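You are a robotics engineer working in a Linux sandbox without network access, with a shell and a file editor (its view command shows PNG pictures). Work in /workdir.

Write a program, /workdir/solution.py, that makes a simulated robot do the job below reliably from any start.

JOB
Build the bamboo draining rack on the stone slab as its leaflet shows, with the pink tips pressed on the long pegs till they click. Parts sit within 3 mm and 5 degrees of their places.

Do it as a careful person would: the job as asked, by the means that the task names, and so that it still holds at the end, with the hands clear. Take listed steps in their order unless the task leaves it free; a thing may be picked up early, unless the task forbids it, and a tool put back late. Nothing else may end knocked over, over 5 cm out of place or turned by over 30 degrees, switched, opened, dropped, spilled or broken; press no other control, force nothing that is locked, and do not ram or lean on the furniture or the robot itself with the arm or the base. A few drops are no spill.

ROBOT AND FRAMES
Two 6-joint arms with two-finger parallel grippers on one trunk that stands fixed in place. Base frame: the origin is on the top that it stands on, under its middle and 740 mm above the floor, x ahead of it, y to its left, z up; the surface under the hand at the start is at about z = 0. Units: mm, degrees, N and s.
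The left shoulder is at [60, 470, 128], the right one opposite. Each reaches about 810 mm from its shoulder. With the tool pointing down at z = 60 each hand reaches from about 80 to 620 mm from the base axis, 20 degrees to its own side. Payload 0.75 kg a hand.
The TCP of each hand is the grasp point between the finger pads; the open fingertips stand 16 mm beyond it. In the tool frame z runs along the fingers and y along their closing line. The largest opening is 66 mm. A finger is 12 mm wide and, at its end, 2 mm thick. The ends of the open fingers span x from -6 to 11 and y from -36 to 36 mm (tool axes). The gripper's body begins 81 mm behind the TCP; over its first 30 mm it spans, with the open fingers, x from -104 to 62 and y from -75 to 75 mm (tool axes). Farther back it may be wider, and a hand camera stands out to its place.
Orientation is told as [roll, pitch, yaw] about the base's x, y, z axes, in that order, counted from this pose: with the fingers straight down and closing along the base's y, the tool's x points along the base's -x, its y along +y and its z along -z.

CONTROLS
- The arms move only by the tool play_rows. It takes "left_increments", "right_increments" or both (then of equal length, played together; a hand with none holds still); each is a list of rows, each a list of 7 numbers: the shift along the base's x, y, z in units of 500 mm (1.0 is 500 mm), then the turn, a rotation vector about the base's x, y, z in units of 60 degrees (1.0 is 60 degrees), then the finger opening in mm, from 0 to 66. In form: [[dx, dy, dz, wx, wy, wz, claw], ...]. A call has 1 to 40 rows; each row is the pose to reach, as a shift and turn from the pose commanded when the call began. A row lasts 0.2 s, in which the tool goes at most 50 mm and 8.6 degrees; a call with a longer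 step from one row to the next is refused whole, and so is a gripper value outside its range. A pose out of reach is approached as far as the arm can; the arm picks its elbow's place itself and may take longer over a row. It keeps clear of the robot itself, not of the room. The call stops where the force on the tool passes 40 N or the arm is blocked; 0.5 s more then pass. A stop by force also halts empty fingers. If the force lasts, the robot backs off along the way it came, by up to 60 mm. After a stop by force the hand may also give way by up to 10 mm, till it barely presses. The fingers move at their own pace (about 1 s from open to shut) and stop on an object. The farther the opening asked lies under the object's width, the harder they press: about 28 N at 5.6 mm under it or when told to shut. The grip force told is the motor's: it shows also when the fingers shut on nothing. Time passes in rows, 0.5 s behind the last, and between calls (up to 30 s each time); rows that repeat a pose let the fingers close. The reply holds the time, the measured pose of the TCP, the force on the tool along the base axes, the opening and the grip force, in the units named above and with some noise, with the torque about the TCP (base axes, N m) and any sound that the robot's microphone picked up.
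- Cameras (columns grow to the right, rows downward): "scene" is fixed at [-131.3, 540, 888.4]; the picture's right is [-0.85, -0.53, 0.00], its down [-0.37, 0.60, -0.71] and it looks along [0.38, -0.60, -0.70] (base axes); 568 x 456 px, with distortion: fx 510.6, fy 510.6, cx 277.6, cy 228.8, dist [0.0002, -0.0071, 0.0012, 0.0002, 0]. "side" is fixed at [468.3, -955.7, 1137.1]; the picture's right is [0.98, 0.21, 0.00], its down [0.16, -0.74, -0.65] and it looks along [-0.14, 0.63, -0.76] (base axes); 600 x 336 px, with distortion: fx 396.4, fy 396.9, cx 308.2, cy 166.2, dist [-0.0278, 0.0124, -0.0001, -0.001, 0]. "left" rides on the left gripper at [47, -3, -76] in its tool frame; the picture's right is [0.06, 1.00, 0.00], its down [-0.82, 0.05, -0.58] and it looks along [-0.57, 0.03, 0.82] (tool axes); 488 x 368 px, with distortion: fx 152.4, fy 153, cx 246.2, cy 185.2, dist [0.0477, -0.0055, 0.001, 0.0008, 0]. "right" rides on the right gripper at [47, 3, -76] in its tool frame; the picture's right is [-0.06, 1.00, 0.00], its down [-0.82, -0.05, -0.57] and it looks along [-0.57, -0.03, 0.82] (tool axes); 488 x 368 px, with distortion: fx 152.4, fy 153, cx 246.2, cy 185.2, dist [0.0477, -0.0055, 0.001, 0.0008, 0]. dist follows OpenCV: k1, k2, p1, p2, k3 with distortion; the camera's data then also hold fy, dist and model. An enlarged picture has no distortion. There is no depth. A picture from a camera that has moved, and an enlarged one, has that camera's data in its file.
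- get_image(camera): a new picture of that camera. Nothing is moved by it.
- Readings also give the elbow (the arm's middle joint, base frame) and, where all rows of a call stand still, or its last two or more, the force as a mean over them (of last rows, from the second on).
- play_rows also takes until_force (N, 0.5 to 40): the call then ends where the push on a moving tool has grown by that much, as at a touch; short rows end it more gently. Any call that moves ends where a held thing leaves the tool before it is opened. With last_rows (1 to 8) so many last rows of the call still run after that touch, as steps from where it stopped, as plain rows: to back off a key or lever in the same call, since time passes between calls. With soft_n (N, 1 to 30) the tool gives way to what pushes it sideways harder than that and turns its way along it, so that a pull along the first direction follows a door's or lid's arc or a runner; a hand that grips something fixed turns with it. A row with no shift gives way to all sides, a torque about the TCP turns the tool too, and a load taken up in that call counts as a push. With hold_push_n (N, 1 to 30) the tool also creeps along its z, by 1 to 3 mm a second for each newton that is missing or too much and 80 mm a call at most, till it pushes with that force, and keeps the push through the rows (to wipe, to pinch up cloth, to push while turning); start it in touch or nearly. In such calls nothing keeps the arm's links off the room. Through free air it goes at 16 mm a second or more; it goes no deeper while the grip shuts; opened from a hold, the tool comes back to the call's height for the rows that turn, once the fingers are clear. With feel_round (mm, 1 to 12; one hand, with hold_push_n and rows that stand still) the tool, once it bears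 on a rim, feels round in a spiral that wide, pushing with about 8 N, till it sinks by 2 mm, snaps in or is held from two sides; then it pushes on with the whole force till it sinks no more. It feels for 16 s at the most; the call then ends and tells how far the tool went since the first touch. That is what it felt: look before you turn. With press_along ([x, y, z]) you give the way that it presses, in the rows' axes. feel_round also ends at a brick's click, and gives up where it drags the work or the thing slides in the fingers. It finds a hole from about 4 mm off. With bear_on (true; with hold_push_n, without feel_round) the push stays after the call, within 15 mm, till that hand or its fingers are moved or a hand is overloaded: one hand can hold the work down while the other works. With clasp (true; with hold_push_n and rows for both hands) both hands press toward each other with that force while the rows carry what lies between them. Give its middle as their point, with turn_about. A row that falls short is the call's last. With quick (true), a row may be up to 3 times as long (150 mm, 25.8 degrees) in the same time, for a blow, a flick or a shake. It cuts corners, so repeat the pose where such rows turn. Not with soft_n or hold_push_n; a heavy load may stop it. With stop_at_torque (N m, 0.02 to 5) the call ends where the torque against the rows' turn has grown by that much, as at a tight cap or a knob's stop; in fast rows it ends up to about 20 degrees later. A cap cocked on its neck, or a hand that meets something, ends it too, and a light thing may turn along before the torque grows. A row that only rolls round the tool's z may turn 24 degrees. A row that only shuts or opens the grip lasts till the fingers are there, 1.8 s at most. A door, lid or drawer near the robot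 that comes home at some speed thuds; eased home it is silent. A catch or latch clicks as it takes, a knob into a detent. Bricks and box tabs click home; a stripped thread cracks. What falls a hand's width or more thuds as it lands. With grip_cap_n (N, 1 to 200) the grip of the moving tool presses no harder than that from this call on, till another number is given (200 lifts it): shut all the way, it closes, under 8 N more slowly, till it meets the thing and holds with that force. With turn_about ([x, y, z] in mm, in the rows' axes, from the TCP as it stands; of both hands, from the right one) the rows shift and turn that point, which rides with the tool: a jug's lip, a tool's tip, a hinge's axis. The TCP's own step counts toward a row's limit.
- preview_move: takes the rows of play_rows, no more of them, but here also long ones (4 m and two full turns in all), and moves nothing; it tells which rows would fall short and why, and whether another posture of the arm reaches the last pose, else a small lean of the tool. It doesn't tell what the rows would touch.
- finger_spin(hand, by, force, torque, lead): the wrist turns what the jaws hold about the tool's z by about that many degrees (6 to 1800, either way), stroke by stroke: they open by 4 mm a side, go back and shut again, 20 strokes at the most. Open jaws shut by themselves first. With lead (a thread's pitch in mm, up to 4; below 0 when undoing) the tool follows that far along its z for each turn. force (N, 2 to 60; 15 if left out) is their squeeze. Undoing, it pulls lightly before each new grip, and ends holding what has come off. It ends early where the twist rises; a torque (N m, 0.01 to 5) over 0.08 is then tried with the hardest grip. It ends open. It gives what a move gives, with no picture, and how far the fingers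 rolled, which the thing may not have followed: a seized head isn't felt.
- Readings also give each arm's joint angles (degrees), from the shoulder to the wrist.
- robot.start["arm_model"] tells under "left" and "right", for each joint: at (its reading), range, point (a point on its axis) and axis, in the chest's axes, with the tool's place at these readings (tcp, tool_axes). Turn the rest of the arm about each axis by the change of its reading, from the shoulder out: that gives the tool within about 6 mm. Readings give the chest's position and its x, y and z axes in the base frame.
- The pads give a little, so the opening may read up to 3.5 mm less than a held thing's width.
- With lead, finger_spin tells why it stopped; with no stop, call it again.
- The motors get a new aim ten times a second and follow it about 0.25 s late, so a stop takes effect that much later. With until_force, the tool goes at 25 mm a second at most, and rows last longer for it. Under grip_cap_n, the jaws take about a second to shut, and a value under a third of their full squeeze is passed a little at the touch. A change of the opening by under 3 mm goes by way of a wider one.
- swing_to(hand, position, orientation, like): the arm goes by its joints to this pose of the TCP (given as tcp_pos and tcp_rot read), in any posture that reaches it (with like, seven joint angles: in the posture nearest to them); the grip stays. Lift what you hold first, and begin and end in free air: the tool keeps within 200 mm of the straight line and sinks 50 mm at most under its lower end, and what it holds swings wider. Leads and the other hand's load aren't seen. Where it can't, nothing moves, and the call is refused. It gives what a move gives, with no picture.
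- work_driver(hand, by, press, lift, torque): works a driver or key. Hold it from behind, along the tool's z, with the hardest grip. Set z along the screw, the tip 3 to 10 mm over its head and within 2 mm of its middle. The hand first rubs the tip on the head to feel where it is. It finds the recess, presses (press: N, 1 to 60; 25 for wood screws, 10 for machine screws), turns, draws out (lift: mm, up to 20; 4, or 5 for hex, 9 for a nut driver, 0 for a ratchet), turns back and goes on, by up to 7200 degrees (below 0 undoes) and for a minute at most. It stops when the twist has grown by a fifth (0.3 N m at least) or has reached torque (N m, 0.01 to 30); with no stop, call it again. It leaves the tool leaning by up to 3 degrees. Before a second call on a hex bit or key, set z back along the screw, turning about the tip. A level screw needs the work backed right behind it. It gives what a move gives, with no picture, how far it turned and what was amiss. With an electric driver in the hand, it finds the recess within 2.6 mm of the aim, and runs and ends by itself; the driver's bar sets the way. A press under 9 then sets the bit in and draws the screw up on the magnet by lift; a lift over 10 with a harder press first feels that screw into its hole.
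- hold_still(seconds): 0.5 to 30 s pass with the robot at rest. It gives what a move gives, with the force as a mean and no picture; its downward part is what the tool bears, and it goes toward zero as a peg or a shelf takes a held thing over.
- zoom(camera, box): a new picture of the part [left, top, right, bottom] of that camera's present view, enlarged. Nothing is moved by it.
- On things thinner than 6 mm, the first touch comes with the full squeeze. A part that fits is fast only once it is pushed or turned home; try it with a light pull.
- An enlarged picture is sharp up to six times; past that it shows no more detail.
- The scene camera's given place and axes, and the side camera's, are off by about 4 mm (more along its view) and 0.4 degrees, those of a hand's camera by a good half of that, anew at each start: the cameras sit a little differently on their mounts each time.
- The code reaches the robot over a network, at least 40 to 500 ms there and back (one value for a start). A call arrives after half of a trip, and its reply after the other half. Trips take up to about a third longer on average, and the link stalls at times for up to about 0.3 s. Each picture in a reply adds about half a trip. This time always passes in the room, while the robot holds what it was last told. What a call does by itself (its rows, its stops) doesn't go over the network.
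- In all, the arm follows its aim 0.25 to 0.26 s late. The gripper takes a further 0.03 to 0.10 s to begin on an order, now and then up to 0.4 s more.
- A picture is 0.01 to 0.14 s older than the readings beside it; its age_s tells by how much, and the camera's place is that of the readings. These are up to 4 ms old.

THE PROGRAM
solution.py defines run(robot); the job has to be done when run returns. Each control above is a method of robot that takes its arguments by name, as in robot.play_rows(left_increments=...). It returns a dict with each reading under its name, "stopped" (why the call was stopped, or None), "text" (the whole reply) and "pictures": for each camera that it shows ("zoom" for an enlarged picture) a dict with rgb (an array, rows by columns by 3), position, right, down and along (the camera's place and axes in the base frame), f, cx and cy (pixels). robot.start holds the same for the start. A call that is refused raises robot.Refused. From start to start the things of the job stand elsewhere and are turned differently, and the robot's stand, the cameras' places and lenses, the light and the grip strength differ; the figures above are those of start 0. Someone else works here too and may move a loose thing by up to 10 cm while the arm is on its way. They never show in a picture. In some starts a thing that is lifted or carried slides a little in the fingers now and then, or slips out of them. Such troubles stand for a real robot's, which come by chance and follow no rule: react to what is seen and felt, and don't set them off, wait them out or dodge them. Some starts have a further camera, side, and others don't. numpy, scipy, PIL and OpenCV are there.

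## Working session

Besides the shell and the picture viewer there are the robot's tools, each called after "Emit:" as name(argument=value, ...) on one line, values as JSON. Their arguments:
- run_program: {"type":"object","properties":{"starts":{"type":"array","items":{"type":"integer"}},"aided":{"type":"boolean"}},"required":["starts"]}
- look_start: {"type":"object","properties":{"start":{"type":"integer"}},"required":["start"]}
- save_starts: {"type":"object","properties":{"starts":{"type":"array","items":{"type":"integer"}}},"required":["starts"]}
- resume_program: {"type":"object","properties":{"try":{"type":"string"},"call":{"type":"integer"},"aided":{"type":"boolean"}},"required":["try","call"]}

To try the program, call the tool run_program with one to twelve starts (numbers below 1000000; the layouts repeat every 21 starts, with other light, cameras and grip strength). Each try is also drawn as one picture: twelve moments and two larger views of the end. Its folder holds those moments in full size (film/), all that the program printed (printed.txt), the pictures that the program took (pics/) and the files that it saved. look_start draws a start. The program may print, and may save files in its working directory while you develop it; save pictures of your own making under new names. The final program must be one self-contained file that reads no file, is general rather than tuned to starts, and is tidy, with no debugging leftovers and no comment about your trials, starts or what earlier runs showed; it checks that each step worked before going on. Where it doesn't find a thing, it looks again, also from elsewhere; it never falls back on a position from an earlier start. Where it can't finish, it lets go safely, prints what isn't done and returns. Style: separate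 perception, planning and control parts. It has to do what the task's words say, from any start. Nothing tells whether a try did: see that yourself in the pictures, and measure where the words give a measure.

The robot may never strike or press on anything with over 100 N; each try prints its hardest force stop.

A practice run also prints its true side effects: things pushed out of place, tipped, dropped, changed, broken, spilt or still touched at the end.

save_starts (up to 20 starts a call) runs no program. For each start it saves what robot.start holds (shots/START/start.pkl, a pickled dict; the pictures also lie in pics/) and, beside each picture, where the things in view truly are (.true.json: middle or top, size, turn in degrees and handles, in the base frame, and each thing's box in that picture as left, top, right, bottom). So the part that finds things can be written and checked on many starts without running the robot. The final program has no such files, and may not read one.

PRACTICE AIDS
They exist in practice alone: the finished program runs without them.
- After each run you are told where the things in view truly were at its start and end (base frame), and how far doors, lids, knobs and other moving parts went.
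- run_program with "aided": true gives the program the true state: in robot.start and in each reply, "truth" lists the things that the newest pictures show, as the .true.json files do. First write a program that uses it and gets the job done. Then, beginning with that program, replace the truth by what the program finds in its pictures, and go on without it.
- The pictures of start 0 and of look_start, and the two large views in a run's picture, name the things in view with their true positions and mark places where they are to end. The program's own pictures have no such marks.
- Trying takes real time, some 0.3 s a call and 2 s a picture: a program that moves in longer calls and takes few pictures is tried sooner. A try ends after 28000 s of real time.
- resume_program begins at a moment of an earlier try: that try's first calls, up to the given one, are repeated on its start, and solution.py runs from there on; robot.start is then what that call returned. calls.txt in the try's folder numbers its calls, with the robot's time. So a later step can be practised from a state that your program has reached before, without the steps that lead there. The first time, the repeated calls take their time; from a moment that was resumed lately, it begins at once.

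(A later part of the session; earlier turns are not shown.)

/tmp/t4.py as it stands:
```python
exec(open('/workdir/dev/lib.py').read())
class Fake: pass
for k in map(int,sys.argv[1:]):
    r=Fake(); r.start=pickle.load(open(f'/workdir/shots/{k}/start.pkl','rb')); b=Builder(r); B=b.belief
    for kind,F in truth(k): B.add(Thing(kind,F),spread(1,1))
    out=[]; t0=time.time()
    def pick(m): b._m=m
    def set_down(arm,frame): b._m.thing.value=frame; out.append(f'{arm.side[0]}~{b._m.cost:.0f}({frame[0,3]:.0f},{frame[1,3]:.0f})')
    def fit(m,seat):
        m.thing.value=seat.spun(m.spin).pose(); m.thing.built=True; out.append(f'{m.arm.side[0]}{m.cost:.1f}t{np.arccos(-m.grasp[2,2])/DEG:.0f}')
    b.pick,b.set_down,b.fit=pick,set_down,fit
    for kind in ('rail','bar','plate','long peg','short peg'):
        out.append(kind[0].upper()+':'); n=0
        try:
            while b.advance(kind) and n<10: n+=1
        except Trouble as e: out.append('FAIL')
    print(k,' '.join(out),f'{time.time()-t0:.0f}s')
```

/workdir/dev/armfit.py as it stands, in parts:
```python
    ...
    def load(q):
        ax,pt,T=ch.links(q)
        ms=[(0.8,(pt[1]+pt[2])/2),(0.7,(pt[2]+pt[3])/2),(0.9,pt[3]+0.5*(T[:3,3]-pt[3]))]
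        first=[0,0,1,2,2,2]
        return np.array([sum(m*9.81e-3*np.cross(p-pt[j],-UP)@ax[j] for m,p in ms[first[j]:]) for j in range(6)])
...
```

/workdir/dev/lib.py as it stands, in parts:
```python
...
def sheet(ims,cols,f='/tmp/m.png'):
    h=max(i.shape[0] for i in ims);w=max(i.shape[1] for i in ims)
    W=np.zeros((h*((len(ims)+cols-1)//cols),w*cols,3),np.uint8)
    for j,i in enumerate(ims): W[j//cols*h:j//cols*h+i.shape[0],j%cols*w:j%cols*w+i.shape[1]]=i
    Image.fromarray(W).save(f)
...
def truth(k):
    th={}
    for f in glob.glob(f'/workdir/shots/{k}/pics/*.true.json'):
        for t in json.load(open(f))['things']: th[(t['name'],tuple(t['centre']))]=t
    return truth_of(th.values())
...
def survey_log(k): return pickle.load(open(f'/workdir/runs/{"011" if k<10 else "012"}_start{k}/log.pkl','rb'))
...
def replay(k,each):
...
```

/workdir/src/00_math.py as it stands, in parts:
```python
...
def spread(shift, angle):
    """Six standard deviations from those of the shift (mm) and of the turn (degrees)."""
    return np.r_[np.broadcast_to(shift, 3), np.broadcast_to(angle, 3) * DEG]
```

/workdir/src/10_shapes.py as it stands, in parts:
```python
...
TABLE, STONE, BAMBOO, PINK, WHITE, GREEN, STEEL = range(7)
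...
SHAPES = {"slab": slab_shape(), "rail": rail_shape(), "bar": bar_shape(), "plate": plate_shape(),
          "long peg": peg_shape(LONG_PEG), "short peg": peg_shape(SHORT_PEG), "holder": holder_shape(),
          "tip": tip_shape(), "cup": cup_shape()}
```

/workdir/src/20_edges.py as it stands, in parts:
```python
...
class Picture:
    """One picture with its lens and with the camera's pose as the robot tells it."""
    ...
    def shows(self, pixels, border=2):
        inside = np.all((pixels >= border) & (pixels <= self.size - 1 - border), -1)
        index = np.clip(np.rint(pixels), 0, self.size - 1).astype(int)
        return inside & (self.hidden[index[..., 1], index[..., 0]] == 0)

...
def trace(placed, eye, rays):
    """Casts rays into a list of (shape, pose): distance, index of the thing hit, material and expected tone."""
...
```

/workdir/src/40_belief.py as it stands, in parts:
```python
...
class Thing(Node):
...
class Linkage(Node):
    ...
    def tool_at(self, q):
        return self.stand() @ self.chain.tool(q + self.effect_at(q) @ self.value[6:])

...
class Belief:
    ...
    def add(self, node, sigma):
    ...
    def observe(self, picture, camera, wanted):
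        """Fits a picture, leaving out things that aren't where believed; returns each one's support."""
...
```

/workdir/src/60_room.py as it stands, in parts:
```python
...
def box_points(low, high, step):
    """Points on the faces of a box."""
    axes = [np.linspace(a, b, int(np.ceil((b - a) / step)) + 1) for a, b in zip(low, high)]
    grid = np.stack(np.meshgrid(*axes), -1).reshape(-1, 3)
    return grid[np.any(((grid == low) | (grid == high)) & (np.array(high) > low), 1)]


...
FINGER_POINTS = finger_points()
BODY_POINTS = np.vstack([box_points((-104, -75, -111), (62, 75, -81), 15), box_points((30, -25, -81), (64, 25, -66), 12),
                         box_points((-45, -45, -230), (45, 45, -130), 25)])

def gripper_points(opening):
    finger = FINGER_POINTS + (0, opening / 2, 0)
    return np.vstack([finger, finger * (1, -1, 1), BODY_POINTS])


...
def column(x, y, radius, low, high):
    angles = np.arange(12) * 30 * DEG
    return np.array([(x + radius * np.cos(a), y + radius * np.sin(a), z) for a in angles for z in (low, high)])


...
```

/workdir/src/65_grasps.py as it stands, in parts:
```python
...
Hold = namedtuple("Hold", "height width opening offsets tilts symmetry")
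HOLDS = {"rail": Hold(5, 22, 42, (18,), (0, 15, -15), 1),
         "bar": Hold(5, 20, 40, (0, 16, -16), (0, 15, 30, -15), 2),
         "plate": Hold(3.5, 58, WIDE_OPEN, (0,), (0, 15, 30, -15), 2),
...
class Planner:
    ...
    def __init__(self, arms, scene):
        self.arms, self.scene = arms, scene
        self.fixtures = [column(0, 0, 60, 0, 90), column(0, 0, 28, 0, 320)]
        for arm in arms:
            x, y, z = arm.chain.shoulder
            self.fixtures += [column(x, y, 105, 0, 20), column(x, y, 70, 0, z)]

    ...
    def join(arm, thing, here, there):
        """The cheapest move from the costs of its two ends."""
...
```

View /tmp/m.png

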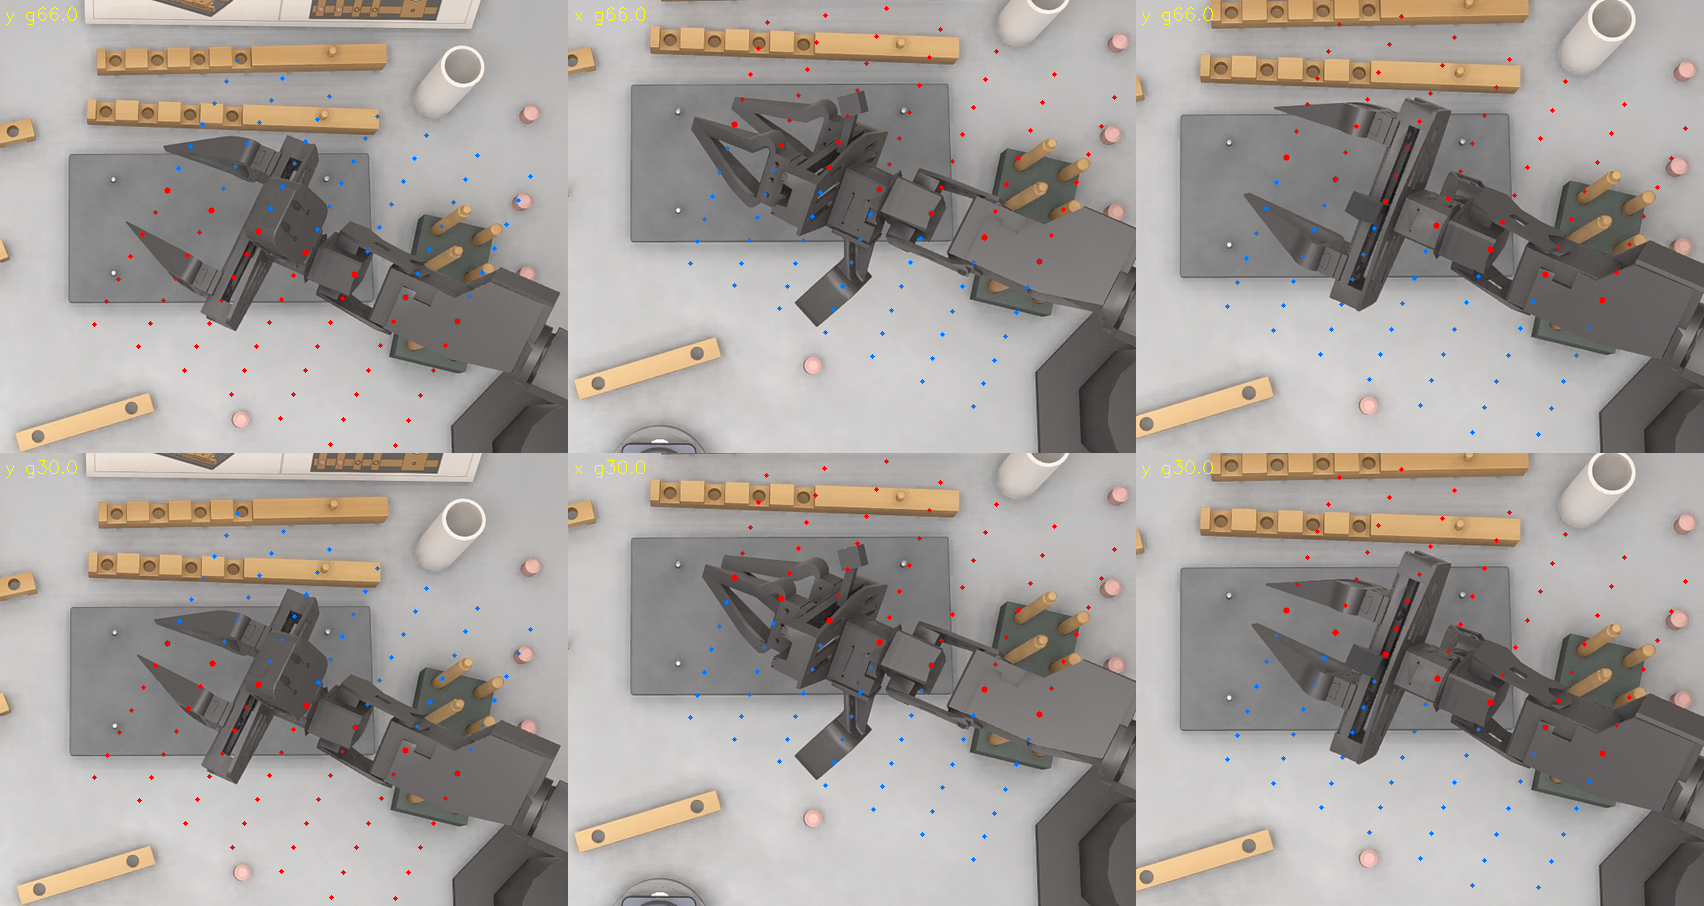

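```bash
cd /workdir; python3 - <<'E'
p='/workdir/src/60_room.py'; s=open(p).read()
a=s.index("BODY_POINTS ="); b=s.index("def gripper_points")
s=s[:a]+'''BODY_POINTS = np.vstack([box_points((-33, -78, -102), (35, 78, -76), 13), box_points((-106, -25, -130), (-33, 25, -81), 17),
                         box_points((35, -12, -92), (64, 12, -69), 12), box_points((-42, -42, -230), (40, 42, -125), 28)])


'''+s[b:]
open(p,'w').write(s)
p='/workdir/src/65_grasps.py'; s=open(p).read()
s=s.replace('Hold(5, 20, 40, (0, 16, -16)','Hold(5, 20, 36, (0, 16, -16, 32, -32)').replace("column(0, 0, 60, 0, 90), column(0, 0, 28, 0, 320)","column(0, 0, 54, 0, 70), column(0, 0, 22, 0, 300)")
open(p,'w').write(s)
E
python3 /tmp/t4.py 1 11 13 19 6
cat > dev/calib_views.py <<'E'
exec(open('/workdir/dev/lib.py').read())
# calibrated camera poses for all recorded survey views -> /workdir/dev/views.pkl
out={}
for k in range(20):
    S,log=survey_log(k); views=[]; st={'init':False}
    def each(B,arm,pic):
        if not st['init']:
            st['init']=True
            for kind,F in truth(k): B.add(Thing(kind,F),spread([.5,.5,.01],[.01,.01,.4]))
        r=arm.eye.observe(pic,B.things); views.append((arm,arm.linkage.q.copy(),pic,len(r),np.mean(list(r.values())) if r else 0))
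    B,arms,cal=replay(k,each); res=[]
    for arm,q,pic,n,s in views:
        cam=arm.linkage.tool_at(q)@arm.eye.node.value; res.append((cam,pic.rgb,pic.hidden))
    out[k]=res; print(k,' '.join(f'{n}:{s:.1f}' for *_,n,s in views))
pickle.dump({k:[v[0] for v in r] for k,r in out.items()},open('/workdir/dev/views.pkl','wb'))
E
time python3 dev/calib_views.py
```

```text
1 R: r3.4t0 r1.0t0 B: r0.5t0 l6.4t15 l2.9t0 l~0(130,0) r2.7t0 P: l~0(150,0) r0.2t0 L: r0.6t12 r0.4t12 r0.3t0 r0.0t0 S: r0.4t0 r0.3t0 r0.1t0 r0.1t0 12s
11 R: r31.6t15 r1.2t0 B: r0.2t0 l5.1t15 l2.6t0 l~0(130,0) r1.4t0 P: l~0(150,0) r0.1t0 L: r1.2t24 r0.3t12 r0.3t12 r0.1t0 S: r0.4t0 r0.3t0 r0.1t0 r0.1t0 14s
13 R: r1.3t0 r1.3t0 B: r4.3t30 l2.1t15 l1.7t0 l~0(130,0) r1.4t0 P: l~1(150,-20) r0.1t0 L: r1.1t24 r0.4t12 r0.4t12 r0.0t0 S: r0.4t0 r0.3t0 r0.1t0 r0.1t0 11s
19 R: r1.1t0 r2.7t15 B: r3.1t30 r8.4t30 l3.9t0 r~11(130,-20) l2.0t0 P: l~1(130,-60) r0.3t0 L: r0.6t12 r0.3t12 r0.3t12 r0.0t0 S: r0.3t12 r0.3t0 r0.1t0 r0.0t0 13s
6 R: r1.2t0 r9.9t0 B: r0.2t0 l4.2t15 l1.7t0 l~1(130,-20) r1.4t0 P: l~1(150,20) r0.2t0 L: r1.0t24 r0.3t12 r0.3t12 r0.0t0 S: r0.3t0 r0.3t0 r0.1t0 r0.0t0 10s
0 10:0.9 15:0.9 16:0.9 8:0.9 7:0.9 5:1.0 2:1.0 11:0.9 4:0.9 8:0.8 7:0.9 13:0.9 7:0.9
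1 9:0.9 14:0.8 16:0.9 8:0.9 8:0.9 6:0.9 2:0.9 11:0.9 4:0.9 8:0.9 9:0.9 14:0.8 10:0.8
2 11:0.8 15:0.9 16:0.9 8:0.9 8:0.9 7:0.9 2:0.9 12:0.9 5:0.9 9:0.8 11:0.9 13:0.8 12:0.8
3 11:0.9 10:0.9 14:0.9 8:0.9 8:0.9 6:0.8 6:0.7 11:0.8 4:0.8 7:0.9 14:0.8 14:0.8 12:0.8
4 9:0.9 15:0.9 17:0.9 8:0.9 8:0.9 6:0.9 2:0.9 10:0.8 5:0.9 10:0.8 8:0.9 12:0.9 9:0.8
5 7:0.9 14:0.9 13:0.9 8:0.9 8:0.9 5:0.9 3:0.7 11:0.9 5:0.8 6:0.8 10:0.8 14:0.7 12:0.7
6 10:0.9 16:0.8 13:0.9 7:0.8 8:0.9 6:1.0 3:0.7 10:0.9 5:0.9 8:0.8 13:0.8 12:0.9 14:0.7
7 8:0.8 15:0.9 13:0.9 8:0.9 8:0.9 5:0.9 3:0.7 11:0.8 4:0.9 9:0.9 10:0.9 12:0.8 8:0.8
8 10:0.8 14:0.9 15:0.9 7:0.9 7:0.9 9:0.9 10:0.9 12:0.8 5:0.9 6:0.9 7:0.9 13:0.8 9:0.8
9 14:1.0 11:0.9 16:0.9 8:0.9 8:0.9 5:0.9 2:0.9 11:0.9 5:0.8 5:0.9 7:0.9 12:0.8 10:0.8
10 9:0.8 13:0.8 15:0.9 8:0.9 8:0.9 4:0.9 2:0.9 10:0.9 4:0.9 7:0.8 10:0.8 11:0.8 10:0.7
11 10:0.9 15:0.9 12:0.9 8:0.9 7:0.9 6:0.9 2:0.9 9:0.9 4:0.9 7:0.7 7:0.9 11:0.9 7:0.8
12 9:0.8 14:0.8 17:0.9 8:0.9 8:0.9 9:0.9 13:0.9 14:0.8 4:0.9 7:0.9 8:0.9 14:0.8 9:0.8
13 10:0.9 13:0.9 16:0.9 8:0.9 8:0.9 6:0.9 2:0.9 10:0.9 4:0.9 6:0.8 7:0.9 14:0.8 8:0.8
14 10:0.9 15:0.8 11:0.9 8:0.9 8:0.9 6:0.9 4:0.5 11:0.9 5:0.9 8:0.8 13:0.9 13:0.8 13:0.9
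15 11:0.8 15:0.9 12:0.9 8:0.9 7:0.9 5:0.9 4:0.8 12:0.9 4:0.9 7:0.9 11:0.9 11:0.9 11:0.8
16 10:0.9 15:0.9 10:0.9 8:0.9 8:0.9 6:0.9 2:0.9 12:0.9 5:0.9 7:0.8 13:0.7 12:0.8 14:0.7
17 10:0.9 15:0.9 15:0.9 7:0.9 7:0.9 9:0.9 12:0.8 13:0.9 4:0.9 8:0.8 9:0.8 12:0.9 8:0.8
18 9:0.9 11:0.8 17:0.8 8:0.8 8:0.8 10:0.8 10:0.8 13:0.8 5:0.8 7:0.9 11:0.8 13:0.8 12:0.8
19 7:0.8 14:0.9 16:0.9 8:0.9 7:0.9 5:0.9 3:0.7 9:0.9 4:0.9 7:0.9 12:0.8 14:0.8 12:0.9
real	0m58.315s
user	0m55.038s
sys	0m3.045s
```

```bash
cd /workdir; cat >> dev/lib.py <<'E'
def views(k):
    cams=pickle.load(open('/workdir/dev/views.pkl','rb'))[k]; out=[]
    replay(k,lambda B,arm,pic:out.append(pic)); return list(zip(out,cams))
E
cat > /tmp/t7.py <<'E'
exec(open('/workdir/dev/lib.py').read())
rows={}
for k in range(0,20,2):
    V=views(k); S,_=survey_log(k); p=Picture(S['pictures']['scene']); V.append((p,p.told))
    placed=[(SHAPES[n],F) for n,F in truth(k)]
    for j,(pic,cam) in enumerate(V):
        px=np.mgrid[2:pic.size[0]-2:2,2:pic.size[1]-2:2].reshape(2,-1).T; px=px[pic.shows(px)]
        rays=pic.rays(px)@cam[:3,:3].T; d,o,m,t=trace(placed,cam[:3,3],rays); P=cam[:3,3]+rays*d[:,None]
        T=pic.tones[px[:,1],px[:,0]]; mid=(P[:,0]>30)&(P[:,0]<600)&(np.abs(P[:,1])<480)
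        ref=np.median(T[mid],0); tab=np.median(T[mid&(o<0)],0)
        for mm in (TABLE,STONE,BAMBOO,GREEN):
            s=mid&(m==mm)
            if s.sum()>40: rows.setdefault((mm,j==13),[]).append(np.r_[np.percentile(T[s]-ref,[15,50,85],0).T.ravel()])
        rows.setdefault(('ref',j==13),[]).append(np.r_[ref,tab-ref,0,0,0])
for key,v in rows.items():
    v=np.array(v); print(key,len(v)); print(np.percentile(v,[2,50,98],0))
E
python3 /tmp/t7.py
```

```text
(0, False) 130
[[-0.23  0.01  0.04 -0.03 -0.01  0.01 -0.01 -0.    0.  ]
 [-0.08  0.04  0.11 -0.01  0.    0.06 -0.01 -0.    0.01]
 [ 0.06  0.15  0.22 -0.    0.01  0.12 -0.01 -0.    0.01]]
(1, False) 125
[[-0.39 -0.21 -0.19 -0.04 -0.03 -0.02 -0.02 -0.01  0.  ]
 [-0.17 -0.15 -0.13 -0.03 -0.02 -0.01 -0.02 -0.    0.01]
 [-0.04 -0.02 -0.01 -0.02 -0.01 -0.   -0.01  0.    0.01]]
(2, False) 130
[[-0.42 -0.24 -0.07  0.31  0.63  0.77  0.01  0.07  0.11]
 [-0.3  -0.12 -0.01  0.5   0.71  0.83  0.05  0.11  0.14]
 [-0.2  -0.03  0.1   0.59  0.8   0.89  0.08  0.13  0.16]]
(5, False) 83
[[-0.63 -0.52 -0.42 -0.04 -0.02  0.02 -0.01  0.04  0.08]
 [-0.5  -0.42 -0.36 -0.02  0.    0.15  0.06  0.09  0.1 ]
 [-0.31 -0.25 -0.21 -0.01  0.04  0.27  0.08  0.1   0.11]]
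('ref', False) 130
[[ 2.27 -0.15 -0.02  0.01 -0.01 -0.    0.    0.    0.  ]
 [ 2.4  -0.05  0.    0.04  0.   -0.    0.    0.    0.  ]
 [ 2.52  0.07  0.03  0.15  0.01 -0.    0.    0.    0.  ]]
(0, True) 10
[[-0.41  0.03  0.09 -0.02 -0.01  0.04 -0.02 -0.    0.01]
 [-0.3   0.05  0.13 -0.01 -0.    0.07 -0.01 -0.    0.01]
 [-0.22  0.06  0.17 -0.01  0.    0.1  -0.01 -0.    0.01]]
(1, True) 10
[[-0.42 -0.18 -0.16 -0.04 -0.03 -0.02 -0.02 -0.01  0.  ]
 [-0.17 -0.15 -0.12 -0.03 -0.02 -0.01 -0.02 -0.    0.01]
 [-0.14 -0.1  -0.07 -0.02  0.    0.04 -0.01 -0.    0.01]]
(2, True) 10
[[-0.42 -0.21 -0.04  0.01  0.28  0.75 -0.01  0.02  0.12]
 [-0.31 -0.11  0.01  0.21  0.69  0.83  0.01  0.11  0.14]
 [-0.26 -0.07  0.03  0.44  0.75  0.87  0.04  0.13  0.16]]
(5, True) 10
[[-0.66 -0.45 -0.39 -0.03 -0.01  0.1   0.01  0.08  0.1 ]
 [-0.56 -0.4  -0.31 -0.02 -0.    0.26  0.06  0.09  0.11]
 [-0.43 -0.32 -0.12 -0.01  0.14  0.61  0.07  0.1   0.11]]
('ref', True) 10
[[ 2.32 -0.11 -0.02  0.03 -0.01 -0.    0.    0.    0.  ]
 [ 2.41 -0.04  0.    0.05 -0.   -0.    0.    0.    0.  ]
 [ 2.47  0.03  0.01  0.06  0.   -0.    0.    0.    0.  ]]
```

```bash
cd /workdir; cat > /tmp/t8.py <<'E'
exec(open('/workdir/dev/lib.py').read())
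ims=[]
for k,js in ((17,(0,6,7)),(9,(5,6,7))):
    V=views(k)
    for j in js:
        pic,cam=V[j]; T=pic.tones-np.median(pic.tones[pic.hidden==0],0)
        f=np.clip(np.dstack([128+T[...,1]*600,128+T[...,0]*300,128+T[...,2]*900]),0,255).astype(np.uint8)
        ims.append(np.vstack([pic.rgb[:300],f[:300]]))
sheet([cv2.resize(i,None,fx=1.1,fy=1.1) for i in ims],3)
E
python3 /tmp/t8.py
```

```text
(no output)
```

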